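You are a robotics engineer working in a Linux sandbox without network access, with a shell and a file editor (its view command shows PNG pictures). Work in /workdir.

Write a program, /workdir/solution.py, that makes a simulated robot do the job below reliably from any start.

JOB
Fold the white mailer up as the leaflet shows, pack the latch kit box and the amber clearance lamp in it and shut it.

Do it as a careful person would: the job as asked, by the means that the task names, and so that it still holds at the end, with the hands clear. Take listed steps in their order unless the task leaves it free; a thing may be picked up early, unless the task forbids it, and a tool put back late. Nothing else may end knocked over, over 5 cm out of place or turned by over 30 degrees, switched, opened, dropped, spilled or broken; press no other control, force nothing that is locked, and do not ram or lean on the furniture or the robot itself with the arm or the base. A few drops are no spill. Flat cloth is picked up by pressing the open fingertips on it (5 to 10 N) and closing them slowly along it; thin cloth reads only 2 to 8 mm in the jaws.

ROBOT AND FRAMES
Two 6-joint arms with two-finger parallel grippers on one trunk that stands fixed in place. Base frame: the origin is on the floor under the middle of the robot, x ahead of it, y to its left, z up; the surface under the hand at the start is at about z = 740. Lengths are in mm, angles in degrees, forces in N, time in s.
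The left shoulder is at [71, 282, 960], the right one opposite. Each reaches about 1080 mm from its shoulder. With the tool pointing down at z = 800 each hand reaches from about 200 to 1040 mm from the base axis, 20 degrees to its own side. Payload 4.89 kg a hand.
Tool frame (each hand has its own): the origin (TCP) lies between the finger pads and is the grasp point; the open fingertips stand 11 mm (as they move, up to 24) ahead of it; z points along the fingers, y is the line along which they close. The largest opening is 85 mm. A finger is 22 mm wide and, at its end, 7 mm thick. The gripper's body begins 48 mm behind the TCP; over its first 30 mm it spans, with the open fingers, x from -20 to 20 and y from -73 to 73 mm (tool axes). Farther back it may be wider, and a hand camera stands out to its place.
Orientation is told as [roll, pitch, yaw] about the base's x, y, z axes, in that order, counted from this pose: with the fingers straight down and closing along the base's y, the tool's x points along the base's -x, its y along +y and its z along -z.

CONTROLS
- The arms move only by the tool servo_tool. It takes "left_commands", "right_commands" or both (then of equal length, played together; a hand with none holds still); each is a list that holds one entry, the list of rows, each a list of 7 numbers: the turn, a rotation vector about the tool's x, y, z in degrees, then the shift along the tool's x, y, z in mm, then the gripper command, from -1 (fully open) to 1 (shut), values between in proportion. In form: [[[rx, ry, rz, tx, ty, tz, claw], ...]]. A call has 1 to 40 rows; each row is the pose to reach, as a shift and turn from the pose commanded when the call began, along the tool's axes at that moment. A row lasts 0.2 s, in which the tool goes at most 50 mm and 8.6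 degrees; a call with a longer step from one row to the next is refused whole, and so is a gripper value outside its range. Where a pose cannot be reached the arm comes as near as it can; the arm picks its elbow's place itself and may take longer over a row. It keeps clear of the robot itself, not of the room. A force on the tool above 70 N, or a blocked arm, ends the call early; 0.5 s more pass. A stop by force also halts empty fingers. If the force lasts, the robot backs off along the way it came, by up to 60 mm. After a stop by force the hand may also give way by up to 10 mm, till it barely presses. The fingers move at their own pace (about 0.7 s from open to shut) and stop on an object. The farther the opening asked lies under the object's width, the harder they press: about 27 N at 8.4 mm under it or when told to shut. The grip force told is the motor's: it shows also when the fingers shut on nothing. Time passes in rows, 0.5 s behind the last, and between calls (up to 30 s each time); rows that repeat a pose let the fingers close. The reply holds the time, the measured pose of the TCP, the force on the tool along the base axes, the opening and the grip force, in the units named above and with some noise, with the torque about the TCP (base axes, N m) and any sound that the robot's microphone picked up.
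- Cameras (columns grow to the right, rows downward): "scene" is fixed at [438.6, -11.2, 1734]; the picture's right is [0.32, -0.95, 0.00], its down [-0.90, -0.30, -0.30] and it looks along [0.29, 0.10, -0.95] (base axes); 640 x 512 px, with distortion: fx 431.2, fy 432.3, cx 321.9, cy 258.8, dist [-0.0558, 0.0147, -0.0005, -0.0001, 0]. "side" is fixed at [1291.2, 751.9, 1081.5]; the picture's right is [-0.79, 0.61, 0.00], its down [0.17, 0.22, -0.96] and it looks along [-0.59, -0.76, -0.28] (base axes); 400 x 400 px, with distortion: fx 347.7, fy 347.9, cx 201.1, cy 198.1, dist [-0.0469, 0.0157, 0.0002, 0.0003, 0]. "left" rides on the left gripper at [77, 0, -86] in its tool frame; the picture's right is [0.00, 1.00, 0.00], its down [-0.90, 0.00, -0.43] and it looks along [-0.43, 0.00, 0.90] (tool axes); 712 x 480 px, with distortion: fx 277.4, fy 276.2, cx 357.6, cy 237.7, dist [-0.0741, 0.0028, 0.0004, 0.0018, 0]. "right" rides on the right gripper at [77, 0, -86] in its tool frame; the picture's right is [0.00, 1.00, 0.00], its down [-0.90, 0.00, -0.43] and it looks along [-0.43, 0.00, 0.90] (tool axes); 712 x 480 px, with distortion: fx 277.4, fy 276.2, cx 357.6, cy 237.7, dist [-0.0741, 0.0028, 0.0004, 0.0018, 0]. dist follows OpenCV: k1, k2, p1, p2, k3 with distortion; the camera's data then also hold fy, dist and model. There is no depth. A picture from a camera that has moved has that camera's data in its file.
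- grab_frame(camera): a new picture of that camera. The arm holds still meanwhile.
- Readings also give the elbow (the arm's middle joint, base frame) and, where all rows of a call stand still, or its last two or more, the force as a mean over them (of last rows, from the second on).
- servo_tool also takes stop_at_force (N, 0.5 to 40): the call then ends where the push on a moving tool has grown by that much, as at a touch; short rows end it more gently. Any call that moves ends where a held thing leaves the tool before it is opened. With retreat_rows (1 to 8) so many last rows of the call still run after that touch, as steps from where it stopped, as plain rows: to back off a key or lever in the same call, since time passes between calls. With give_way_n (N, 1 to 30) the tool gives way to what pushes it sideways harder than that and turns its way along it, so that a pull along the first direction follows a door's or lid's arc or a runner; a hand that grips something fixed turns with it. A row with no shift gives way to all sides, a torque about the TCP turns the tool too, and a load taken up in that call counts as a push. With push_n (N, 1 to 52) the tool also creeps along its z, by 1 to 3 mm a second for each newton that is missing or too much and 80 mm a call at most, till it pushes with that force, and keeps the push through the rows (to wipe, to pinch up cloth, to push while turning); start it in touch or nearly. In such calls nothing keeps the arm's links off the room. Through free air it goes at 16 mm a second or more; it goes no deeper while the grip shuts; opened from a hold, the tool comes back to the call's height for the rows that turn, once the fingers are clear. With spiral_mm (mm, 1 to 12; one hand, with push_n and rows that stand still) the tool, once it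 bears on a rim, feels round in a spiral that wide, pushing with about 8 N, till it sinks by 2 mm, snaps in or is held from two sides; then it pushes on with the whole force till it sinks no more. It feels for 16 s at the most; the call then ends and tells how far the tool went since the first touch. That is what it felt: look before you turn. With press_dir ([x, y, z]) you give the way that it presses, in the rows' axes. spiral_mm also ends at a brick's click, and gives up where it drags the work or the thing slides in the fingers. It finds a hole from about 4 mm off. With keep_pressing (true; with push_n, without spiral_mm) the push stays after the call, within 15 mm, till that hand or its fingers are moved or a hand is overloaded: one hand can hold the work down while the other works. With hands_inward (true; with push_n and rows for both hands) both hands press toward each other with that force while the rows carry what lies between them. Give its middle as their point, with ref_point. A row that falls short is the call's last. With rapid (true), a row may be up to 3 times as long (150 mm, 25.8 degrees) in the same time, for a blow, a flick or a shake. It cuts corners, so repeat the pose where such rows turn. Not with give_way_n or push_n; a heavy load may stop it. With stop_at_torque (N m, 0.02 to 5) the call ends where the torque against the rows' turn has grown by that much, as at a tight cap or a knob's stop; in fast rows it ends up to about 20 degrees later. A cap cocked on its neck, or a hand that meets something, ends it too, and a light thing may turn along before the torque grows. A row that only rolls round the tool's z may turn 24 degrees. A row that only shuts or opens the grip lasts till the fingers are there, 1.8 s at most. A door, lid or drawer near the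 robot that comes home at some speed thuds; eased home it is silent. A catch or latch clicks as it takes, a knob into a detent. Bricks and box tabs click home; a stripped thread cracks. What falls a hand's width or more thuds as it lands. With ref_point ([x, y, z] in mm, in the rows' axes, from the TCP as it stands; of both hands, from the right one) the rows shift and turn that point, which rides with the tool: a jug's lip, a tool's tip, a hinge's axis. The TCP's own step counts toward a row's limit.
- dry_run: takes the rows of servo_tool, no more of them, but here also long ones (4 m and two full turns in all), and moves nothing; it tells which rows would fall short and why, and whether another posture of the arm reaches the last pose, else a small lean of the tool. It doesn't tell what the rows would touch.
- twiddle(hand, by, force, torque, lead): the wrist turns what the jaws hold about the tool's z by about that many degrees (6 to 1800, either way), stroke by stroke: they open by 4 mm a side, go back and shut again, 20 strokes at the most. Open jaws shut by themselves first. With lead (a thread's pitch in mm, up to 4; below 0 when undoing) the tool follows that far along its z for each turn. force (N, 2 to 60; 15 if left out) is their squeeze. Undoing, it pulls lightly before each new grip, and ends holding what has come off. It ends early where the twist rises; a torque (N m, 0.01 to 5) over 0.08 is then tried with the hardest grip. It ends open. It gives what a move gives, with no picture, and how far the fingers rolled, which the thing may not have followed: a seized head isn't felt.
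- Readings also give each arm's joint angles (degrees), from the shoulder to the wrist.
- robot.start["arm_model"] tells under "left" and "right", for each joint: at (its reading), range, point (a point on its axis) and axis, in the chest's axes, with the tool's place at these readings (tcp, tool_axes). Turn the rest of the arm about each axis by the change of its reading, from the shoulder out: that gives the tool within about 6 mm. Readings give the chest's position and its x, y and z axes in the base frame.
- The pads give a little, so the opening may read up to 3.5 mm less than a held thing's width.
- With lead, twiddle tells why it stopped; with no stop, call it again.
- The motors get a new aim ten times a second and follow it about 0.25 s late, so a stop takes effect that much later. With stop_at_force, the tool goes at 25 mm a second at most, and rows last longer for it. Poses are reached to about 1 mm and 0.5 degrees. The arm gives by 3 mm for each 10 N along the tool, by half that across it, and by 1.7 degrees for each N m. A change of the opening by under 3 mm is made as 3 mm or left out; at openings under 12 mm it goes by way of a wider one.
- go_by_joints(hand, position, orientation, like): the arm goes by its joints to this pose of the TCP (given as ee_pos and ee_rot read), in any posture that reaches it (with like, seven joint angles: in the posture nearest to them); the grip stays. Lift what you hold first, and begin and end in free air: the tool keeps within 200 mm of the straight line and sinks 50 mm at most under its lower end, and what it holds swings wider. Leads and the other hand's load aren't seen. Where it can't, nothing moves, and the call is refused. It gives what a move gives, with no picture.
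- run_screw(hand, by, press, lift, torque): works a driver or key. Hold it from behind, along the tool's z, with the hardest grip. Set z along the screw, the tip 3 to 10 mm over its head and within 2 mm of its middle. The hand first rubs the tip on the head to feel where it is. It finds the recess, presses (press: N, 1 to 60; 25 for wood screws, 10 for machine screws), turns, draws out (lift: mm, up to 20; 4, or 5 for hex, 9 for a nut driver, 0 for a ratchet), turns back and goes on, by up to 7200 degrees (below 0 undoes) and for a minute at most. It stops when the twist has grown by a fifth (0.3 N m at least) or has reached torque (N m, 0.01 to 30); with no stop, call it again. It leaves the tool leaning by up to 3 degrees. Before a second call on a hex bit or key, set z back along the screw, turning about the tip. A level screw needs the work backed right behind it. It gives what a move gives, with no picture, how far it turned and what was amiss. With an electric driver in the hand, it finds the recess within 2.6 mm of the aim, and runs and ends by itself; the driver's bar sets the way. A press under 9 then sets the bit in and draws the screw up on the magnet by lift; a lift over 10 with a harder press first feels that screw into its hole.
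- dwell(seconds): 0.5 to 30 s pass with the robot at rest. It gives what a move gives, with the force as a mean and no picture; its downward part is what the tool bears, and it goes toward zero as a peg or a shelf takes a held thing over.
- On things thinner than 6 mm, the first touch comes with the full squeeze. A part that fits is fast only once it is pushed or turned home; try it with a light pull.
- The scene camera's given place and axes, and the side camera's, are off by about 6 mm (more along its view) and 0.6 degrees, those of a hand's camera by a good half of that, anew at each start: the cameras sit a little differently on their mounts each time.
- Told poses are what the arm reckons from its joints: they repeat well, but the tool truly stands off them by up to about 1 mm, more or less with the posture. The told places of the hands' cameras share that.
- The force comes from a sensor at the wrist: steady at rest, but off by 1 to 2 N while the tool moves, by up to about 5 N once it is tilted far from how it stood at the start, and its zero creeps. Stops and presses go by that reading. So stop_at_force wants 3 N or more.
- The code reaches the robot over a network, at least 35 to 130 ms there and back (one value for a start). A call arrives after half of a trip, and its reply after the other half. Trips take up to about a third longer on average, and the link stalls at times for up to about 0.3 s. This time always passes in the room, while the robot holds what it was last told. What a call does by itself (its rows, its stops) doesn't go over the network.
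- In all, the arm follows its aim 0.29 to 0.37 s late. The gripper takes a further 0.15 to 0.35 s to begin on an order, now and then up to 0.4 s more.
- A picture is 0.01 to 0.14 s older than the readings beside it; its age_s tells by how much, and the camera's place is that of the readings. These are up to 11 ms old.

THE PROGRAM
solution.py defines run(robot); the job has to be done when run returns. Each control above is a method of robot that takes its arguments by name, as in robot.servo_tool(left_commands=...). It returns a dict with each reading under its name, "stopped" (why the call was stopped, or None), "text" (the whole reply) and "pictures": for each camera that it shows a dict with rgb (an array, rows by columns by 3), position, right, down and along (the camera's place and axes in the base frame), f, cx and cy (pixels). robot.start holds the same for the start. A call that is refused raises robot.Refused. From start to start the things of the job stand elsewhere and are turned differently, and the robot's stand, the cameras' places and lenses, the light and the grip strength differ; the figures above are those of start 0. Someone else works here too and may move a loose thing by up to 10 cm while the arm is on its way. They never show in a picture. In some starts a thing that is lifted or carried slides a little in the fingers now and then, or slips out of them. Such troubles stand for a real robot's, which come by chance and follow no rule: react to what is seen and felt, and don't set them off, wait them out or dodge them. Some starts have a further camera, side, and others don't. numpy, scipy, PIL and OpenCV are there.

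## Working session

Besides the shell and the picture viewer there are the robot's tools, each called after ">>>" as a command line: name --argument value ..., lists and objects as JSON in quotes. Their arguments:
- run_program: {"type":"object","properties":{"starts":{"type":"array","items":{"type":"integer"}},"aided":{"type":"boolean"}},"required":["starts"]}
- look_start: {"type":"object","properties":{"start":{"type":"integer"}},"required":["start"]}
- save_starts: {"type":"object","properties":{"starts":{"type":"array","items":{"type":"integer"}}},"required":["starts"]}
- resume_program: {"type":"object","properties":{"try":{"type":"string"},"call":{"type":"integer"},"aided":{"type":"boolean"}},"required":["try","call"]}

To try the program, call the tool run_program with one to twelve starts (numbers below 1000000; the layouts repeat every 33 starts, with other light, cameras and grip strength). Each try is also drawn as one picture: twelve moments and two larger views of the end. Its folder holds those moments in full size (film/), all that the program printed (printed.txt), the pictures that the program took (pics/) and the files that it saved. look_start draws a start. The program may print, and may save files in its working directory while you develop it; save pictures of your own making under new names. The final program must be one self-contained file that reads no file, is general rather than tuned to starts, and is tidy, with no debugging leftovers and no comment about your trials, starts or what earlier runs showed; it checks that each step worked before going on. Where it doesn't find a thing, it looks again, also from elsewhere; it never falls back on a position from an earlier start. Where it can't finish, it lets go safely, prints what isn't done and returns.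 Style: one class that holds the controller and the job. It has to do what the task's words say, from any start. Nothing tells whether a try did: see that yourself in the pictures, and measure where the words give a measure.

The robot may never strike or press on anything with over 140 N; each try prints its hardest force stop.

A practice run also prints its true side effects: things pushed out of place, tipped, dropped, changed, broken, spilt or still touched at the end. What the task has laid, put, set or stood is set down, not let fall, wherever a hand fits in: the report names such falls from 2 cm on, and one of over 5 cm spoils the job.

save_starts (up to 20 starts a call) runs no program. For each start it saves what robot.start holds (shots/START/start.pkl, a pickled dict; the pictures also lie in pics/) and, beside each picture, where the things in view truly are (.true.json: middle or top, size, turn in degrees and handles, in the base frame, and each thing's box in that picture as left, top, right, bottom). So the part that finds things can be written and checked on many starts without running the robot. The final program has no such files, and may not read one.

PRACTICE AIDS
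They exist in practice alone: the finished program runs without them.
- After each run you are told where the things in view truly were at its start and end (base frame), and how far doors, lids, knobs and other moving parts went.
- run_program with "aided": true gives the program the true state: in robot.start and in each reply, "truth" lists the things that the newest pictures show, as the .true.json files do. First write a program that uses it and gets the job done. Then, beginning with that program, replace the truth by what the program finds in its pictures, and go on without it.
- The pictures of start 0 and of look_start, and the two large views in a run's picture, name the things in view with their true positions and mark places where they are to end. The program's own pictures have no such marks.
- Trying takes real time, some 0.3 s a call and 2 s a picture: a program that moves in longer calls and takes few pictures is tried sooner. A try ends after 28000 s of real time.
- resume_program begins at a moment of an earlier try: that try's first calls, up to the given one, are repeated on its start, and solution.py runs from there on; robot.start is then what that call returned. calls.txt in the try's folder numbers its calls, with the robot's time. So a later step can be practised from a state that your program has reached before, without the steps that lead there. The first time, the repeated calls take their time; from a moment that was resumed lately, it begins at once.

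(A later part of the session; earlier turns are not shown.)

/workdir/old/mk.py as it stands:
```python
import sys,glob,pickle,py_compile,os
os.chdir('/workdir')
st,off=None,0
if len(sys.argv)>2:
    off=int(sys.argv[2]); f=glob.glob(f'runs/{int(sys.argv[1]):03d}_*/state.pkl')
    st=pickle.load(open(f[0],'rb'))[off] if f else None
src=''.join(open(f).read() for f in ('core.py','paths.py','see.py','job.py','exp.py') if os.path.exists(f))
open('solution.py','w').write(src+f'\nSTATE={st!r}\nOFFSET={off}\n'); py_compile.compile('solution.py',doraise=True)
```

```bash
cd /workdir && wc -l main.py && sed -n 1,330p main.py
```

```text
1131 main.py
"""Folds the white mailer up, packs the latch kit box and the amber clearance lamp in it and shuts it.

Places are given in the mailer's frame: the origin is on the bench under the middle of its floor, x runs to its right,
y towards its lid, z up. A pose is (middle of the fingertips, tool axes, opening). Poses are written for the right
hand (side 1) and mirrored for the left (side -1). Folded card springs back, so every crease is overbent and held.
"""
import re

import cv2
import numpy as np
from scipy.spatial.transform import Rotation

X, Y, Z = np.eye(3)
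HAND = {-1: 'left', 1: 'right'}
END = {-1: 'front', 1: 'back'}
HALF_CARD = 1.4
PAD = np.array([(x, y, z) for x in (-11, 11) for y, z in ((-6.5, 0), (6.5, 0), (-12.5, -6.5), (12.5, -6.5))])

# Each thing: the side that takes it, its width, the size and the heights of its coloured part, the x at which it is
# set down in the mailer and at which it ends, where it rises on its way in, and where it may wait on the bench.
KIT, LAMP = 'latch kit box', 'amber clearance lamp'
THINGS = {KIT: dict(side=-1, width=48, size=(85, 48), heights=(0, 18), slot=-18, berth=-42,
                    gate=(-225, -20), aside=(-290, 130)),
          LAMP: dict(side=1, width=36, size=(82, 29), heights=(8, 17), slot=24, berth=24,
                     gate=(130, -150), aside=(170, -205))}


def vec(*parts):
    return np.array(parts, float)


def unit(v):
    return v / np.linalg.norm(v, axis=-1, keepdims=True)


def sin(degrees):
    return np.sin(np.radians(degrees))


def cos(degrees):
    return np.cos(np.radians(degrees))


def rot(axis, degrees):
    return Rotation.from_rotvec(axis * degrees, degrees=True).as_matrix()


def span(first, last, step):
    return np.linspace(first, last, int(np.ceil(abs(last - first) / step)) + 1)


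def lean(tilt, heading=0.):
    """The direction `tilt` off upright, towards `heading` (0 right, 90 back)."""
    return vec(sin(tilt) * cos(heading), sin(tilt) * sin(heading), cos(tilt))


def aim(wrist, camera):
    """Tool axes with the wrist lying towards `wrist` and the hand's camera towards `camera`."""
    z = -unit(wrist)
    x = unit(camera - z * (camera @ z))
    return np.column_stack([x, np.cross(z, x), z])


def mirror(side, tip=None, axes=None, gap=None):
    """A pose of the right hand, carried over to the given side; what is left out stays as it is."""
    flip = np.diag([side, 1., 1.])
    return None if tip is None else flip @ tip, None if axes is None else flip @ axes @ np.diag([1., side, 1.]), gap


def ahead(gap):
    """How far the fingertips stand ahead of the TCP at this opening."""
    return np.sqrt(57.5 ** 2 - (gap / 2 - 5.5) ** 2) - 33.2


def sag(axes, gap=0.):
    """How far the lowest corner of the pads lies under the middle of the fingertips."""
    return -np.min((PAD + np.sign(PAD) * (0, gap / 2, 0)) @ axes[2])


def hinged(pivot, out, angle, radius):
    """The point at `radius` on a panel that lay flat towards `out` and is raised by `angle`, and its outer normal."""
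    return pivot + radius * (cos(angle) * out + sin(angle) * Z), sin(angle) * out - cos(angle) * Z


def against(point, normal, axes):
    """The pose in which the shut fingers touch the face of a panel whose middle plane holds `point`."""
    return point + normal * (HALF_CARD + np.max(-PAD @ axes.T @ normal)), axes


def draw_panels():
    """The blank's panels, parents first: parent, a point of the crease, the crease's axis, outline."""
    def whole(half):
        return half + [(-x, y) for x, y in half[::-1]]

    def tall(half):
        return half + [(x, -y) for x, y in half[::-1]]

    panels = {
        'floor': (None, 0 * X, X, whole([(93.4, -54), (93.4, 54)])),
        'front wall': ('floor', -54 * Y, -X, whole([(4, -107.8), (8, -110.7), (10.5, -117.5), (90, -117.5), (90, -54)])),
        'back wall': ('floor', 54 * Y, X, whole([(90, 54), (90, 117)])),
        'lid': ('back wall', 117 * Y, X, whole([(82, 117), (82, 221.5)])),
        'tuck flap': ('lid', 221.5 * Y, X, whole([(78, 221.5), (78, 258), (75, 269), (67, 277), (56, 280)]))}
    ear = [(90, 58), (140.5, 58), (140.7, 100), (116.5, 113.5), (90, 115.6)]
    for side, hand in HAND.items():
        for name, parent, outline in (
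                ('front ear', 'front wall', [(x, -y) for x, y in ear]),
                ('back ear', 'back wall', ear),
                ('outer wall', 'floor', tall([(93.4, 56), (156.3, 56)])),
                ('wall top', f'{hand} outer wall', tall([(156.3, 52), (163.2, 52)])),
                ('inner wall', f'{hand} wall top',
                 tall([(163.2, 52), (225, 48.5), (225, 39), (227.9, 39), (227.9, 18), (225, 18)])),
                ('wing', 'lid', [(82, 119.5), (100, 124.5), (117.3, 138), (137, 164.3), (137, 197), (82, 216.5)])):
            panels[f'{hand} {name}'] = parent, side * outline[0][0] * X, -side * Y, [(side * x, y) for x, y in outline]
    return panels


PANELS = draw_panels()
NAMES = list(PANELS)
LOCKED = {'outer wall': 89.6, 'wall top': 92.7, 'inner wall': 86.7, 'front ear': 89.5, 'back ear': 89.5}
READY = vec(190, -60, 150), aim(lean(15), -Y), 0.
PEEK = vec(190, 0, 180), aim(lean(45), Z), 0.
UPRIGHT = rot(X, 5) @ aim(Z, -Y)
PACKING = aim(lean(20, -90), -Y)

# In the base frame: the middle of the bench, and where the hands are out of the scene camera's way or overlook the bench.
BENCH = vec(770, 100, 0)
CLEAR = {-1: vec(450, 480, 1000), 1: vec(400, -380, 1000)}
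LOOKOUTS = {-1: vec(800, 400, 1040), 1: vec(540, -170, 1040)}

# Ways to keep the mailer still: the spot that is pressed, tool axes, opening, force, and the way in to the spot.
HOLDS = {'back wall': (vec(40, 88, 2.8), aim(lean(35), Z), 0, 25, vec(0, 0, 60)),
         'floor': (vec(45, -16, 2.8), aim(lean(45), Z), 0, 35, vec(0, -30, 45)),
         'side flap': (vec(185, 0, 2.8), aim(lean(28), Z), 66, 30, vec(0, -25, 45)),
         'astride': (vec(90, -18, 2.8), UPRIGHT, 70, 30, vec(0, 0, 90)),
         'ridge': (vec(97, -14, 61), aim(lean(25), X), 50, 25, vec(30, -10, 35))}


class MailerJob:
    def __init__(self, robot):
        self.robot, self.last = robot, robot.start
        self.origin, self.yaw = vec(700, 0, 740), -90.
        self.wanted = {side: self.measured(side) for side in HAND}
        self.sent = dict(self.wanted)
        self.gap = {side: min(85., self.opening(side)) for side in HAND}
        self.folds = dict.fromkeys(PANELS, 0.)
        self.locked = set()
        self.mounts = {camera: np.zeros(6) for camera in ('left', 'right', 'scene')}
        self.holding = self.carrying = self.goal = None
        self.calibrated = self.troubled = False
        self.fetched = set()
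        self.clicks = 0
        self.chart_blank()

    # ---------------------------------------------------------------- moving and feeling

    @property
    def axes(self):
        return rot(Z, self.yaw)

    def local(self, point):
        return (point - self.origin) @ self.axes

    def measured(self, side):
        """The TCP and the tool axes in the base frame."""
        turn = Rotation.from_euler('xyz', self.last[HAND[side] + '_ee_rot'], degrees=True).as_matrix()
        return vec(*self.last[HAND[side] + '_ee_pos']), turn @ np.diag([-1., 1., -1.])

    def opening(self, side):
        return self.last[HAND[side] + '_finger_gap']

    def force(self, side):
        return vec(*self.last[HAND[side] + '_force']) @ self.axes

    def pose(self, side, measured=False):
        tcp, axes = self.measured(side) if measured else self.wanted[side]
        return self.local(tcp + axes[:, 2] * ahead(self.gap[side])), self.axes.T @ axes, self.gap[side]

    def to_base(self, tip, axes, gap):
        axes = self.axes @ axes
        return self.origin + self.axes @ tip - axes[:, 2] * ahead(gap), axes, gap

    def row(self, side, tcp, axes, gap):
        start, start_axes = self.sent[side]
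        turn = Rotation.from_matrix(start_axes.T @ axes).as_rotvec(degrees=True)
        return [*turn.tolist(), *((tcp - start) @ start_axes).tolist(), float(np.clip(1 - gap / 42.5, -1, 1))]

    def divide(self, paths, step):
        """Cuts equally long lists of poses, one for each side, into rows that the arms can follow."""
        now = {side: self.pose(side) for side in paths}
        rows = []
        for targets in zip(*paths.values()):
            legs, count = {}, 1
            for side, target in zip(paths, targets):
                old = now[side]
                new = now[side] = [a if b is None else b for a, b in zip(old, (*target, None, None))]
                swing = Rotation.from_matrix(old[1].T @ new[1]).as_rotvec(degrees=True)
                way, angle = np.linalg.norm(new[0] - old[0]), np.linalg.norm(swing)
                count = max(count, way / step, (way + angle / 2) / 42, angle / 7)
                legs[side] = old, new[0] - old[0], swing, new[2] - old[2]
            count = int(np.ceil(count - 1e-6))
            rows += [{side: self.to_base(tip + k * shift, axes @ rot(swing, k), gap + k * change)
                      for side, ((tip, axes, gap), shift, swing, change) in legs.items()}
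                     for k in np.arange(1, count + 1) / count]
        return rows

    def play(self, paths, step=40., hold=0, **options):
        """Runs the hands through their poses. A stop takes the push off an idle hand, which is then put on again."""
        rows = self.divide(paths, step)
        rows += rows[-1:] * hold
        while rows:
            idle = {side: (*self.wanted[side], self.gap[side]) for side in HAND
                    if self.wanted[side] is not self.sent[side]}
            part = [{**idle, **row} for row in rows[:40]]
            self.last = self.robot.servo_tool(**options, **{
                HAND[side] + '_commands': [[self.row(side, *row[side]) for row in part]] for side in part[0]})
            self.clicks += len(re.findall('click', ' '.join(re.findall('heard:.*', self.last['text']))))
            stop = self.last['stopped']
            self._reply()
            if not stop:
                for side, (tcp, axes, self.gap[side]) in part[-1].items():
                    self.wanted[side] = self.sent[side] = tcp, axes
                if 'reach' in self.last['text']:
                    raise RuntimeError('a pose is out of reach')
                rows = rows[40:]
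                continue
            self.sent = {side: self.measured(side) for side in HAND}
            number = re.search(r'row (\d+)', stop)
            part = part[:int(number[1])] if number else part
            for side in paths:
                self.wanted[side], self.gap[side] = self.sent[side], part[-1][side][2]
            if 'as was asked' in stop:
                return
            if self.carrying or 'left the tool' not in stop:
                raise RuntimeError(stop)
            off = [sum(np.linalg.norm(row[side][0] - self.sent[side][0])
                       + 200 * np.linalg.norm(row[side][1] - self.sent[side][1]) for side in paths) for row in part]
            nearest = len(off) - 1 - int(np.argmin(off[::-1]))
            rows = rows[nearest:nearest + 1] * 3 + rows[nearest + 1:]

    def move(self, side, *poses, **options):
        self.play({side: poses}, **options)

    def work(self, side, *poses, **options):
        """Like move, for poses that are written for the right hand."""
        self.move(side, *[mirror(side, *pose) for pose in poses], **options)

    def both(self, *poses, **options):
        self.play({side: [mirror(side, *pose) for pose in poses] for side in HAND}, **options)

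    def shift(self, side, by, **options):
        self.move(side, (self.pose(side)[0] + by,), **options)

    def grip(self, side, gap):
        self.move(side, (None, None, gap), hold=4)

    def feel_to(self, side, tip, newtons=8., slack=4.):
        """Goes slowly to `tip` and stops at a touch, which may come at most `slack` early."""
        self.move(side, (tip,), step=5, stop_at_force=newtons)
        if np.linalg.norm(self.pose(side)[0] - tip) > slack:
            raise RuntimeError(f'something is in the way of the {HAND[side]} hand')

    def press(self, side, newtons, way=-Z, first=3., feel=2., limit=18.):
        """Leans on what lies just ahead with about this force, and tells whether the force was reached."""
        self.shift(side, 0 * way, hold=2)
        zero, push, depth, gone = self.force(side), 0., first, 0.
        while push < 0.85 * newtons and gone < limit:
            self.shift(side, way * depth, step=1.5, hold=2)
            push, gone = (zero - self.force(side)) @ way, gone + depth
            depth = feel if push < 3 else np.clip((newtons - push) / 4.5, 0.7, 5.)
        return push > 0.7 * newtons

    def reaches(self, side, *poses):
        reply = self.robot.dry_run(**{HAND[side] + '_commands': [[self.row(side, *self.to_base(*p)) for p in poses]]})
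        return 'fall short' not in reply['text']

    def withdraw(self, side, *way):
        """Takes a hand along `way` and back to its waiting pose, from where its camera sees the mailer."""
        self.work(side, *way, READY[:1], READY, hold=2)
        self.wanted[side] = self.sent[side] = self.measured(side)

    def stand(self, spots):
        self.play({side: [(self.local(spot), aim(Z, -X @ self.axes), 0)] for side, spot in spots.items()}, hold=2)

    def hold(self, side, how):
        """Has one hand keep the mailer still and the other wait, and finds the mailer again."""
        if self.holding == (side, how):
            return
        self.release()
        spot, axes, gap, newtons, way_in = HOLDS[how]
        tip = spot + Z * sag(axes, gap)
        self.work(side, (None, axes, gap), (tip + way_in,), hold=2)
        self.locate()
        self.work(side, (tip + way_in,), (tip + Z * min(way_in[2], 30),))
        self.holding = side, how
        self.work(side, (tip + Z,), step=8)
        if not self.press(side, newtons):
            raise RuntimeError(f'the {HAND[side]} hand finds nothing to hold down')
        self._log('held')
        self.locate()

    def release(self):
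        if self.holding:
            (side, _), self.holding = self.holding, None
            x, y, z = self.pose(side)[0]
            self.withdraw(side, (vec(x * side, y, max(z + 30, 95)),))

    def put_back(self):
        """Sets what is still between the fingers down on the bench beside the mailer."""
        thing = self.carrying
        if thing:
            side, gate = THINGS[thing]['side'], THINGS[thing]['gate']
            x, y, z = self.pose(side)[0]
            if self.opening(side) > self.gap[side] + 5:
                if z > 40 or max(abs(x), abs(y)) < 60:
                    self.move(side, (vec(x, y, max(z, 95)),), (vec(*gate, 95),), (vec(*gate, 40),), step=20)
                self.set_down(thing, self.pose(side)[0] * (1, 1, 0) + 7 * Z, 22)

    def back_off(self, side):
        """Lets go and takes a hand up and away from the mailer, wherever it is."""
        self.carrying = None
        tip, axes, _ = self.pose(side)
        if tip[2] < 240:
            self.grip(side, min(85, self.opening(side) + 12))
            x, y, z = tip - 40 * axes[:, 2]
            out = side * max(side * x, 200) if any(self.folds.values()) else x
            self.move(side, *[(vec(*way),) for way in ((x, y, z), (x, y, max(z, 110)), (out, y, max(z, 110)), (out, y, 250))])

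    def restore(self):
        """Finds the mailer anew and slides it back if it has left its place."""
```

```bash
cd /workdir && cat brief.sh mk.py && ls runs | tail -20
```

```text
#!/bin/bash
# brief.sh dir: the unusual lines of a run
grep -v -E '^   (over|held|edge|arc|pressed|dragged|top|open|down|outer|in|low|pinched|grip) [lr-]|left the tool|^   edge|^   scan .*lead [1-9][0-9]' $1/dev.txt | cut -c1-${2:-150}
"""mk.py [run[/start] step-prefix] [to=step-prefix] [look] [tries=N] | final"""
import sys,glob,pickle,py_compile,os,re
os.chdir('/workdir')
src=open('main.py').read()
if 'final' in sys.argv:
    src=''.join(l for l in src.splitlines(True) if not l.lstrip().startswith('self._'))
    assert 'self._' not in src
else:
    ns={}; exec(src,ns)
    class R: start=pickle.load(open('shots/0/start.pkl','rb'))
    names=[s[0] for s in ns['MailerJob'](R).plan()]
    full=lambda p:[n for n in names if n.startswith(p)][0]
    a=[x for x in sys.argv[1:] if '=' not in x and x not in('look','lenient','-v')]; kw=dict(x.split('=') for x in sys.argv[1:] if '=' in x)
    st,off,first=None,0,None
    if a:
        r,_,n=a[0].partition('/'); d=glob.glob(f'runs/{int(r):03d}_*{n and "start"+n}')[0]; S=pickle.load(open(d+'/state.pkl','rb'))
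        first=full(a[1]); off,_,st=S[first] if first in S else S['END']
        print('resume',d[5:],off,first)
    src+=open('dev.py').read()+(open(kw['x']).read() if 'x' in kw else '')+f'\nSTATE={st!r}\nOFFSET={off}\nFIRST={first!r}\nLAST={full(kw["to"]) if "to" in kw else None!r}\nLOOK={"look" in sys.argv}\nLENIENT={"lenient" in sys.argv}\nVERBOSE={"-v" in sys.argv}\nTRIES={kw.get("tries",9)}\n'
open('solution.py','w').write(src); py_compile.compile('solution.py',doraise=True)
042_start1
043_start2
043_start6
044_start2
045_start2
046_start2
047_start20
047_start22
047_start29
047_start35
048_start16
048_start20
048_start22
048_start23
048_start3
048_start30
048_start4
048_start5
048_start7
048_start8
```

```bash
cd /workdir && sed -n 330,760p main.py
```

```text
        """Finds the mailer anew and slides it back if it has left its place."""
        self.survey()
        way, turn = self.displacement()
        if np.linalg.norm(way) > 30 or abs(turn) > 8:
            self.slide()
        self.both(READY)

    def leave(self):
        """Leaves the work safely: the working hand first, then the one that holds the mailer."""
        first = -self.holding[0] if self.holding else 1
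        self.holding = None
        for step in ((self.put_back,), (self.back_off, first), (self.back_off, -first), (self.stand, CLEAR)):
            self.safely(*step)

    # ---------------------------------------------------------------- seeing

    def chart_blank(self):
        """Draws the flat blank's map of panel numbers, and sets points along the outlines of the panels."""
        self.chart = np.full((1000, 1000), -1., 'f4')
        marks = []
        for number, (*_, outline) in enumerate(PANELS.values()):
            corners = vec(*outline)
            cv2.fillPoly(self.chart, [np.int32(corners * 2 + (500, 300))], number)
            sense = np.sign(cv2.contourArea(corners.astype('f4'), True))
            for a, b in zip(corners, np.roll(corners, -1, 0)):
                length, (dx, dy) = np.linalg.norm(b - a), unit(b - a) * sense
                for k in span(0, 1, 4 / length)[1:-1]:
                    marks.append((number, *(a + k * (b - a)), 0, dy, -dx, 0))
        marks = vec(*marks)
        self.mark_panel, self.mark_at, self.mark_out = marks[:, 0].astype(int), marks[:, 1:4], marks[:, 4:]
        self.mark_cut = self.panel_at(self.mark_at + 1.2 * self.mark_out) < 0
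        self.swings = np.eye(len(PANELS), dtype=bool)
        for number, (parent, *_) in enumerate(PANELS.values()):
            if parent:
                self.swings[number] |= self.swings[NAMES.index(parent)]

    def panel_at(self, flat):
        column, row = np.clip(flat[:, :2] * 2 + (500, 300), 0, 999).astype(int).T
        return self.chart[row, column]

    @staticmethod
    def fold_up(folds):
        """Each panel's turn and shift, from the flat blank to the mailer with these crease angles."""
        placed = {None: (np.eye(3), HALF_CARD * Z)}
        for name, (parent, pivot, axis, _) in PANELS.items():
            (turn, shift), own = placed[parent], rot(axis, folds[name])
            placed[name] = turn @ own, shift + turn @ (pivot - own @ pivot)
        return [np.array(part) for part in zip(*[placed[name] for name in PANELS])]

    def look(self, camera):
        """A new picture with its maps: how white each pixel is against the brown bench, how bright, how like a thing."""
        view = dict(self.robot.grab_frame(camera=camera)['pictures'][camera], camera=camera)
        red, _, blue = cv2.split(cv2.GaussianBlur(view['rgb'].astype('f4'), (0, 0), 0.7) + 1)
        tint, lit = blue / red, red > 0.5 * np.percentile(red, 80)
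        neutral = np.percentile(tint[lit], 92)
        bench = lit & (tint < 0.8 * neutral) & (tint > 0.45 * neutral)
        brown, level = (np.median(part[bench]) if bench.any() else 1. for part in (tint, red))
        view.update({'white': (blue - brown * red) / level, 'bright': red / level, 'tint': tint / brown,
                     KIT: np.float32((tint > 2.4 * brown) & (blue > 0.25 * level)),
                     LAMP: np.float32((tint < 0.55 * brown) & (red > 0.5 * level)
                                      | (red - blue > 1.55 * (1 - brown) * level) & (tint < brown))})
        return view

    def eye(self, view):
        """The camera's place and its axes (as rows) in the mailer's frame, with its mount's error taken out."""
        mount = self.mounts[view['camera']]
        axes = vec(view['right'], view['down'], view['along'])
        return self.local(view['position'] + mount[:3] @ axes), rot(mount[3:], -1) @ axes @ self.axes

    def read(self, view, points, *maps):
        """The maps' values where these points show; not a number outside the picture."""
        eye, axes = self.eye(view)
        x, y, depth = np.moveaxis((points - eye) @ axes.T, -1, 0)
        depth = np.maximum(depth, 1.)
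        x, y = x / depth, y / depth
        (k1, k2, p1, p2, k3), r2 = view.get('dist', [0] * 5), x * x + y * y
        radial = 1 + r2 * (k1 + r2 * (k2 + r2 * k3))
        u = view['cx'] + view['f'] * (x * radial + 2 * p1 * x * y + p2 * (r2 + 2 * x * x))
        v = view['cy'] + view.get('fy', view['f']) * (y * radial + 2 * p2 * x * y + p1 * (r2 + 2 * y * y))
        u, v = (np.where(r2 < 3, part, -9).astype('f4') for part in (u, v))
        return [cv2.remap(view[name], u, v, cv2.INTER_LINEAR, borderValue=np.nan) for name in maps]

    def first_hit(self, eye, points, turns, shifts):
        """The panel that the ray from the eye through each point meets first, or -1."""
        nearest, which = np.full(len(points), np.inf), np.full(len(points), -1)
        for number, (turn, shift) in enumerate(zip(turns, shifts)):
            start, rays = (eye - shift) @ turn, (points - eye) @ turn
            reach = (np.sign(start[2]) * HALF_CARD - start[2]) / (rays[:, 2] + 1e-9)
            hit = (self.panel_at(start + reach[:, None] * rays) == number) & (reach > 0) & (reach < nearest)
            nearest[hit], which[hit] = reach[hit], number
        return which

    def match(self, view, folds, reach, chosen=slice(None)):
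        """Seeks the white faces' rims where they should show: against the bench, or along a cut edge of the card.

        Gives for each point with a rim within `reach`: its panel, place, direction across the rim, millimetres per
        pixel and the rim's offset. Then, at how many points bench shows instead of card, and card instead of bench.
        """
        eye, axes = self.eye(view)
        turns, shifts = self.fold_up(folds)
        panel, cut = self.mark_panel[chosen], self.mark_cut[chosen]
        points = np.einsum('nij,nj->ni', turns[panel], self.mark_at[chosen]) + shifts[panel]
        out = np.einsum('nij,nj->ni', turns[panel], self.mark_out[chosen])
        face = turns[panel][:, :, 2]
        face = face * np.sign(np.sum(face * (eye - points), 1))[:, None]
        points = points + HALF_CARD * face
        across = unit(np.cross(points - eye, np.cross(face, out)) + 1e-9)
        across *= np.sign(np.sum(across * out, 1))[:, None]
        depth = np.maximum((points - eye) @ axes[2], 1.)
        pixel = depth ** 1.5 / np.linalg.norm(points - eye, axis=1) ** 0.5 / view['f']
        inner, outer, beyond = (self.first_hit(eye, points + across * way[:, None], turns, shifts)
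                                for way in (-2.5 * pixel, 2.5 * pixel, 2.5 * pixel + 2.5))
        cut_shows = cut & (-2 * HALF_CARD * np.sum(face * across, 1) > 2 * pixel)
        free = (outer < 0) & (beyond < 0)
        shows = (inner == panel) & (depth > 40) & (free | cut_shows)
        panel, points, across, pixel, free = (part[shows] for part in (panel, points, across, pixel, free))
        if not len(panel):
            return (panel, points, across, pixel, pixel), 0, 0
        ways = pixel[:, None] * np.arange(-25, 26)
        white, bright = self.read(view, points[:, None] + across[:, None] * ways[..., None], 'white', 'bright')
        inside, outside = (white[:, :-4] + white[:, 1:-3]) / 2, (white[:, 3:-1] + white[:, 4:]) / 2
        before, drop, after = ((inside - outside)[:, k:k + 45] for k in range(3))
        rim = (drop >= before) & (drop > after) & (inside[:, 1:-1] > 0.1) & (bright[:, 5:-1] > 0.3)
        rim &= drop > np.where(free, 0.4, 0.2)[:, None] * inside[:, 1:-1]
        ways = ways[:, 3:-3] + pixel[:, None] * (after - before) / np.maximum(4 * drop - 2 * (before + after), 1e-6)
        ways = np.where(rim & (np.abs(ways) < np.maximum(reach, 1.2 * pixel)[:, None]), ways, np.inf)
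        offset = ways[np.arange(len(ways)), np.abs(ways).argmin(1)]
        bare = (np.abs(white[:, 19:23]) < 0.05).all(1) & (bright[:, 21] > 0.5)
        covered = free & (white[:, 23:31] > 0.15).all(1)
        found = np.isfinite(offset)
        return [part[found] for part in (panel, points, across, pixel, offset)], (bare & ~found).sum(), covered.sum()

    def fit(self, views, reaches=(10, 6, 3, 2, 2), without=None, calibrate=False):
        """Fits the mailer's place and loose creases, and on request the cameras' mounts, to the pictures.

        What swings with the crease `without` is left out. If the mailer does not sit well, nothing is changed.
        """
        before = self.origin, self.yaw, self.folds
        loose = self.swings @ [angle != 0 for angle in self.folds.values()] & [name not in self.locked for name in NAMES]
        chosen = ~self.swings[self.mark_panel, NAMES.index(without)] if without else slice(None)
        mounts = np.repeat((3.5, 0.4, 3.5, 0.4, 8, 0.7), 3) * (1 if calibrate else 1e-4)
        spread = np.r_[30, 30, 10, np.where(loose, 3., 0.3)[1:], mounts]
        total = np.zeros(len(spread))
        for reach in reaches:
            normal, pull, hits, misses = np.diag(spread ** -2), -total / spread ** 2, 0, 0
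            for view in views:
                (panel, points, across, pixel, offset), bare, _ = self.match(view, self.folds, reach, chosen)
                hits, misses = hits + len(panel), misses + bare
                slopes = self.slopes(view, panel, points, across)
                weight = 0.3 / (0.5 + (0.5 * pixel) ** 2) / (1 + (offset / np.maximum(reach / 3, pixel / 2)) ** 2)
                normal += slopes.T @ (slopes * weight[:, None])
                pull += slopes.T @ (offset * weight)
            change = np.linalg.solve(normal, pull)
            total += change
            self.origin, self.yaw = self.origin + self.axes[:, :2] @ change[:2], self.yaw + change[2]
            self.folds = {name: self.folds[name] + more for name, more in zip(NAMES, np.r_[0, change[3:]])}
            for mount, more in zip(self.mounts.values(), change[-18:].reshape(3, 6) * calibrate):
                mount += more
        doubt = np.sqrt(np.diag(np.linalg.inv(normal))[:3])
        self.folds = {name: (self.folds if free else before[2])[name] for name, free in zip(NAMES, loose)}
        self._fitted(self.folds, hits, misses, doubt, total)
        if hits > 40 and misses < 0.25 * hits and (doubt < (1, 1, 0.6)).all():
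            return True
        self.origin, self.yaw, self.folds = before
        return False

    def slopes(self, view, panel, points, across):
        """How far rim points move across their rim with the mailer's place, each crease and each camera's mount."""
        (eye, axes), (turns, shifts) = self.eye(view), self.fold_up(self.folds)
        columns = [across[:, :2], np.radians(np.cross(points, across)[:, 2])]
        for number, (_, pivot, axis, _) in list(enumerate(PANELS.values()))[1:]:
            moment = np.cross(points - turns[number] @ pivot - shifts[number], across) @ turns[number] @ axis
            columns.append(np.radians(moment) * self.swings[panel, number])
        mount = -np.c_[across @ axes.T, np.radians(np.cross(points - eye, across) @ axes.T)]
        return np.column_stack(columns + [mount * (camera == view['camera']) for camera in self.mounts])

    def bench_plane(self, centre, half, cell, height=0.):
        """A square of points at one height, as rows along y and columns along x."""
        x, y = np.meshgrid(*[np.arange(-half, half + 1, cell) + middle for middle in centre[:2]])
        return np.dstack([x, y, np.full_like(x, height)])

    def search(self, view, cell=4.):
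        """Looks for the mailer's outline all over the bench in front of the robot."""
        plane = self.bench_plane(self.local(BENCH), 600, cell)
        white, bright = self.read(view, plane, 'white', 'bright')
        signs = np.float32(white > 0.12) - np.float32((np.abs(white) < 0.06) & (bright > 0.4))
        eye, (turns, shifts) = self.eye(view)[0], self.fold_up(self.folds)
        corners = [np.c_[outline, np.zeros(len(outline))] @ turn.T + shift
                   for (*_, outline), turn, shift in zip(PANELS.values(), turns, shifts)]
        best = -np.inf,
        for yaw in np.arange(-180, 180, 3.):
            shadow = np.zeros((161, 161), 'f4')
            for points in corners:
                points = eye + (points @ rot(Z, yaw).T - eye) * eye[2] / (eye[2] - points[:, 2:])
                cv2.fillPoly(shadow, [np.int32(np.round(points[:, :2] / cell + 80))], 1)
            ring = cv2.dilate(shadow, np.ones((9, 9))) - shadow
            scores = cv2.matchTemplate(signs, shadow / shadow.sum() - ring / ring.sum(), cv2.TM_CCORR)
            _, score, _, (column, row) = cv2.minMaxLoc(scores)
            if score > best[0]:
                best = score, yaw, plane[row + 80, column + 80]
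        self._note('search', best)
        if best[0] > 1:
            self.origin, self.yaw = self.origin + self.axes @ best[2], self.yaw + best[1]
        return best[0] > 1

    def survey(self):
        """Finds the mailer anew, wherever it is, from above with the arms out of the way."""
        self.stand(CLEAR)
        for _ in range(3):
            view = self.look('scene')
            if self.search(view):
                self.fit([view])
                return view
        raise RuntimeError('the mailer is not to be seen')

    def locate(self, without=None):
        """Brings the mailer's place up to date, and gives the pictures that were used."""
        views = [self.look(camera) for camera in self.mounts]
        if self.fit(views, without=without) or self.fit(views, (20, 14, 10, 6, 3, 2), without):
            return views
        raise RuntimeError('the mailer is not where it was')

    def check(self, name, expected, least, most):
        """Tells whether the pictures show a crease at rest between these angles; in doubt it looks from elsewhere."""
        self.folds[name] = expected
        views, angles = self.locate(name), span(0, most, 2.5)
        for side in (*[side for side in HAND if not self.holding or side != self.holding[0]], None):
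            scores = [sum(len(rims[0]) - (bare + covered) / 2
                          for rims, bare, covered in (self.match(view, {**self.folds, name: angle}, 2.) for view in views))
                      for angle in angles]
            scores = np.convolve(np.pad(scores, 1, 'edge'), (0.25, 0.5, 0.25), 'valid')
            lead = scores[angles >= least].max() - scores[angles < least].max()
            self._scanned(name, angles, scores, lead)
            if lead > 5 or not side:
                break
            self.work(side, PEEK, hold=3)
            views.append(self.look(HAND[side]))
            self.withdraw(side)
        self.folds[name] = angles[scores.argmax()]
        self.fit(views)
        return lead > 0

    def spot(self, view, thing, centre, half, cell, bottom=0.):
        """The middle and the long direction of a thing whose underside is at `bottom`, or None.

        Its coloured part is an upright prism, so its footprint is what shows in colour at both of its heights,
        once print and glints are bridged. A thing on the bench has bench round it.
        """
        def square(size):
            return np.ones((2 * int(size / 2 / cell) + 1,) * 2)

        planes = [self.bench_plane(centre, half, cell, bottom + height) for height in THINGS[thing]['heights']]
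        masks = [np.uint8(self.read(view, plane, thing)[0] > 0.5) for plane in planes]
        ring = vec(*[(62 * cos(angle), 62 * sin(angle), 0) for angle in range(0, 360, 10)])
        for glint in (6, 32):
            mask = np.minimum(*[cv2.morphologyEx(mask, cv2.MORPH_CLOSE, square(glint)) for mask in masks])
            best = 16, None
            for contour in cv2.findContours(cv2.morphologyEx(mask, cv2.MORPH_OPEN, square(6)),
                                            cv2.RETR_EXTERNAL, cv2.CHAIN_APPROX_SIMPLE)[0]:
                middle, size, angle = cv2.minAreaRect(contour)
                middle, angle = vec(*(planes[0][0, 0, :2] + vec(*middle) * cell), 0), angle + 90 * (size[1] > size[0])
                misfit = np.abs((np.sort(size)[::-1] + 1) * cell - THINGS[thing]['size']).sum()
                self._note('blob', thing, (np.sort(size)[::-1] + 1) * cell) if misfit < 40 else 0
                if misfit < best[0] and cv2.contourArea(contour) > 0.6 * np.prod(size):
                    if bottom or np.mean(np.abs(self.read(view, middle + ring[None], 'tint')[0] - 1) < 0.25) > 0.35:
                        best = misfit, (middle, vec(cos(angle), sin(angle), 0))
            if best[1]:
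                return best[1]

    def find(self, thing):
        """Looks for a thing on the bench: as the arms stand, then with them out of the way, then from close by."""
        for spots in (None, CLEAR, LOOKOUTS):
            if spots:
                self.stand(spots)
            sightings = (self.spot(self.look(camera), thing, self.local(BENCH), 560, 2.)
                         for camera in ('scene', 'left', 'right'))
            seen = next(filter(None, sightings), None)
            if spots is LOOKOUTS:
                self.stand(CLEAR)
            if seen:
                return seen
        raise RuntimeError(f'the {thing} is not to be seen')

    # ---------------------------------------------------------------- laying the blank ready

    def choose_place(self):
        """Picks a place for the folding: in good reach of both hands, with free bench all round."""
        view, cell, yaw = self.survey(), 4., -105.
        plane = self.bench_plane(self.local(BENCH), 680, cell)
        tint, bright = self.read(view, plane, 'tint', 'bright')
        free = np.uint8((np.abs(tint - 1) < 0.2) & (bright > 0.4))
        loose = np.uint8(self.panel_at(plane.reshape(-1, 3)).reshape(free.shape) >= 0)
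        for thing in THINGS:
            seen = self.spot(view, thing, self.local(BENCH), 560, 2.)
            loose |= np.linalg.norm(plane - seen[0], axis=2) < 50 if seen else False
        free = cv2.morphologyEx(free | cv2.dilate(loose, np.ones((7, 7))), cv2.MORPH_CLOSE, np.ones((5, 5)))
        room = cv2.distanceTransform(free, cv2.DIST_L2, 5) * cell
        needs = vec((-240, 0, 35), (-228, -50, 15), (-50, -145, 35), (-140, -100, 20), (240, 0, 60), (78, 275, 55),
                    (175, 190, 90), (*THINGS[LAMP]['aside'], 60))
        places = self.bench_plane(vec(640, 20), 80, 5., self.origin[2]).reshape(-1, 3)
        spots = self.local(places[:, None] + needs * (1, 1, 0) @ rot(Z, yaw).T)
        column, row = np.moveaxis(np.round((spots - plane[0, 0])[..., :2] / cell).astype(int), -1, 0)
        lack = np.maximum(needs[:, 2] - room[row, column], 0)
        cost = (lack ** 2).sum(1) + 0.03 * ((places[:, :2] - (650, 0)) ** 2).sum(1)
        self.goal = places[cost.argmin()], yaw
        self._note('goal', self.goal, lack[cost.argmin()])
        return True

    def clear_lamp(self):
        """Lays the lamp beside the chosen place, unless it lies there already."""
        place, yaw = self.goal
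        aside = self.local(place + rot(Z, yaw) @ vec(*THINGS[LAMP]['aside'], 0)) * (1, 1, 0)
        if np.linalg.norm(self.find(LAMP)[0] - aside) > 30:
            self.pick(LAMP, self.find(LAMP))
            self.lay_down(LAMP, aside)
            self.stand(CLEAR)
        return np.linalg.norm(self.find(LAMP)[0] - aside) < 30

    def displacement(self):
        """The shift and the turn that would take the mailer to the chosen place."""
        place, yaw = self.goal
        return self.local(place) * (1, 1, 0), (yaw - self.yaw + 180) % 360 - 180

    def slide(self):
        """Slides the mailer to the chosen place under a fingertip of each hand. On the flat blank they feel its height."""
        for passes in range(7):
            self.survey()
            way, turn = self.displacement()
            self._note('drag', way, turn)
            if passes and np.linalg.norm(way) < 12 and abs(turn) < 3:
                return True
            turn, near, flat = np.clip(1.15 * turn, -55, 55), -X @ self.axes, not any(self.folds.values())
            right = rot(Z, -turn / 2) @ (-Y @ self.axes)
            axes, tips = {side: aim(Z + 0.2 * side * right + 0.15 * near, near) for side in HAND}, {}
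            for side, hand in HAND.items():
                spot = vec(90 * side, -10, 63) if f'{hand} outer wall' in self.locked else vec(180 * side, 0, 0)
                tips[side] = (40 * Y + 130 * side * right if flat else spot) + Z * (HALF_CARD + sag(axes[side]))
            self.play({side: [(tips[side] + 110 * Z, axes[side], 0), (tips[side] + 25 * Z,)] for side in HAND})
            self.play({side: [(tips[side] + 5 * Z,)] for side in HAND}, step=8)
            if not all([self.press(side, 10) for side in HAND]):
                raise RuntimeError('the fingers do not reach the mailer')
            if flat:
                self.origin = self.origin + Z * np.mean([self.pose(side, True)[0][2] - tips[side][2] for side in HAND])
            self._log('pressed')
            tips = {side: self.pose(side)[0] for side in HAND}
            self.play({side: [(1.1 * way * k + rot(Z, turn * k ** 1.5) @ tips[side],) for k in span(0, 1, 0.04)]
                       for side in HAND}, hold=2)
            self._log('dragged')
            self.play({side: [(self.pose(side)[0] + 100 * Z,)] for side in HAND})
        return False

    def calibrate(self):
        """Finds out how the cameras sit on their mounts, from several views of the flat blank."""
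        views = [self.survey()]
        for pose in ((vec(130, 0, 220), aim(lean(25, 60), -Y), 85), (vec(125, 30, 140), aim(lean(8), X), 85), READY):
            self.both(pose, hold=3)
            views += [self.look(hand) for hand in HAND.values()]
        self.mounts = {camera: np.zeros(6) for camera in self.mounts}
        self.search(views[1])
        self.calibrated = self.fit(views, (34, 24, 16, 10, 6, 3, 2, 2), calibrate=True)
        self.goal = self.origin, self.yaw
        return self.calibrated

    # ---------------------------------------------------------------- folding

    def break_crease(self, side, edge, out, radius, camera, angle, newtons):
        """Leans a fingertip on the free edge of a flat panel and takes the edge up with it, round the crease."""
        start = vec(*edge, 0) + out * 12
        self.move(side, (start + 60 * Z, aim(Z, camera), 0), (start + 25 * Z,))
        self.move(side, (start + 2 * Z,), step=8, hold=2)
        zero = self.force(side)
        self.press(side, 3, first=2.5, feel=1.)
        bench = self.pose(side, True)[0][2]
        self.move(side, (start + Z * (bench - 0.3),))
        if bench > 1.8 or not self.press(side, newtons, -out, first=5., feel=1.5):
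            raise RuntimeError('the finger does not find the edge of the card')
        self._note('edge', self.pose(side, True)[0] @ out - 6.5 - vec(*edge, 0) @ out, bench)
        self.shift(side, 1.5 * Z - 0.5 * out, hold=2)
        self._log('edge')
        lack = np.clip(newtons - (self.force(side) - zero) @ out, 0, 6)
        first = self.pose(side)[0] - 1.5 * Z - out * lack / 3
        angles = np.r_[np.degrees(vec(2, 4, 7) / radius), span(np.degrees(11 / radius), angle, 400 / radius)]
        self.move(side, *[(first - out * (radius * (1 - cos(a)) + 0.03 * a) + Z * radius * sin(a),) for a in angles], hold=2)
        self._log('arc')

    def overbend(self, side, path, back):
        """Pushes a panel along `path`, lets the crease set, and follows the panel back over the last `back` poses."""
        self.work(side, *path, hold=2)
        self._log('over', 1)
        self.last = self.robot.dwell(seconds=8)
        self.work(side, *path[:-back - 1:-1])

    @staticmethod
    def back_wall_pose(angle, inward=0.):
        """Behind the right wing, or `inward` on the way from there to the back wall, which is raised by `angle`."""
        radius = np.interp(inward, (0.4, 1), (np.interp(angle, (50, 110), (128, 108)), 48))
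        pivot = vec(np.interp(inward, (0, 0.5), (108, 50)), 54, HALF_CARD)
        return against(*hinged(pivot, Y, angle, radius), aim(lean(np.interp(inward, (0, 0.6), (60, 10))), Z))

    def raise_back_wall(self):
        """Tips the floor up against the held back wall and lays it down again, so a finger fits under the lid."""
        if self.folds['back wall'] < 13:
            self.hold(1, 'back wall')
            self._now('back 1', 'base front back rfe lfe rout lout rtop ltop rin lin')
            self.break_crease(-1, (-35, -117.5), -Y, 171, -X, 56, 10)
            self.shift(-1, 0 * Z, hold=10)
            self.move(-1, (self.pose(-1)[0] + vec(0, -25, -8),), (vec(-35, -105, 100),), (vec(-35, -135, 70),),
                      (vec(0, -130, 130),), (vec(0, -38, 75), aim(lean(48, -90), -X)))
            self.move(1, (self.pose(1)[0] + 20 * Z,), (vec(100, 88, 68),))
            self.move(-1, *[(vec(0, 57 - 101 * cos(a), 7.7 + 101 * sin(a)),) for a in span(30, 1, 5)])
            self.holding = -1, 'tipped floor'
            self.press(-1, 25)
            self.withdraw(1, (vec(175, 88, 110),))
            if not self.check('back wall', 20, 13, 60):
                return False
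        else:
            self.hold(-1, 'floor')
        self._now('back 2', 'back lid rwing lwing rbe lbe flap')
        (x, y, _), axes = self.back_wall_pose(20)
        self.move(1, (vec(175, 100, 100), axes), (vec(175, y, 60),), (vec(175, y, 16),), (vec(x, y, 16),))
        path = [self.back_wall_pose(angle) for angle in span(20, 130, 6)]
        path += [self.back_wall_pose(130 + 8 * k, k) for k in span(0.1, 1, 0.1)]
        path += [self.back_wall_pose(angle, 1) for angle in span(142, 166, 4)]
        self.overbend(1, path, len(path) - 9)
        self.withdraw(1, (self.pose(1)[0] + 70 * X,))
        self.folds.update({'lid': -5, 'left back ear': -23, 'right back ear': -23})
        return self.check('back wall', 88, 75, 100)

    def break_front_wall(self):
        self.hold(-1, 'floor')
        self._now('front 1', 'front')
```

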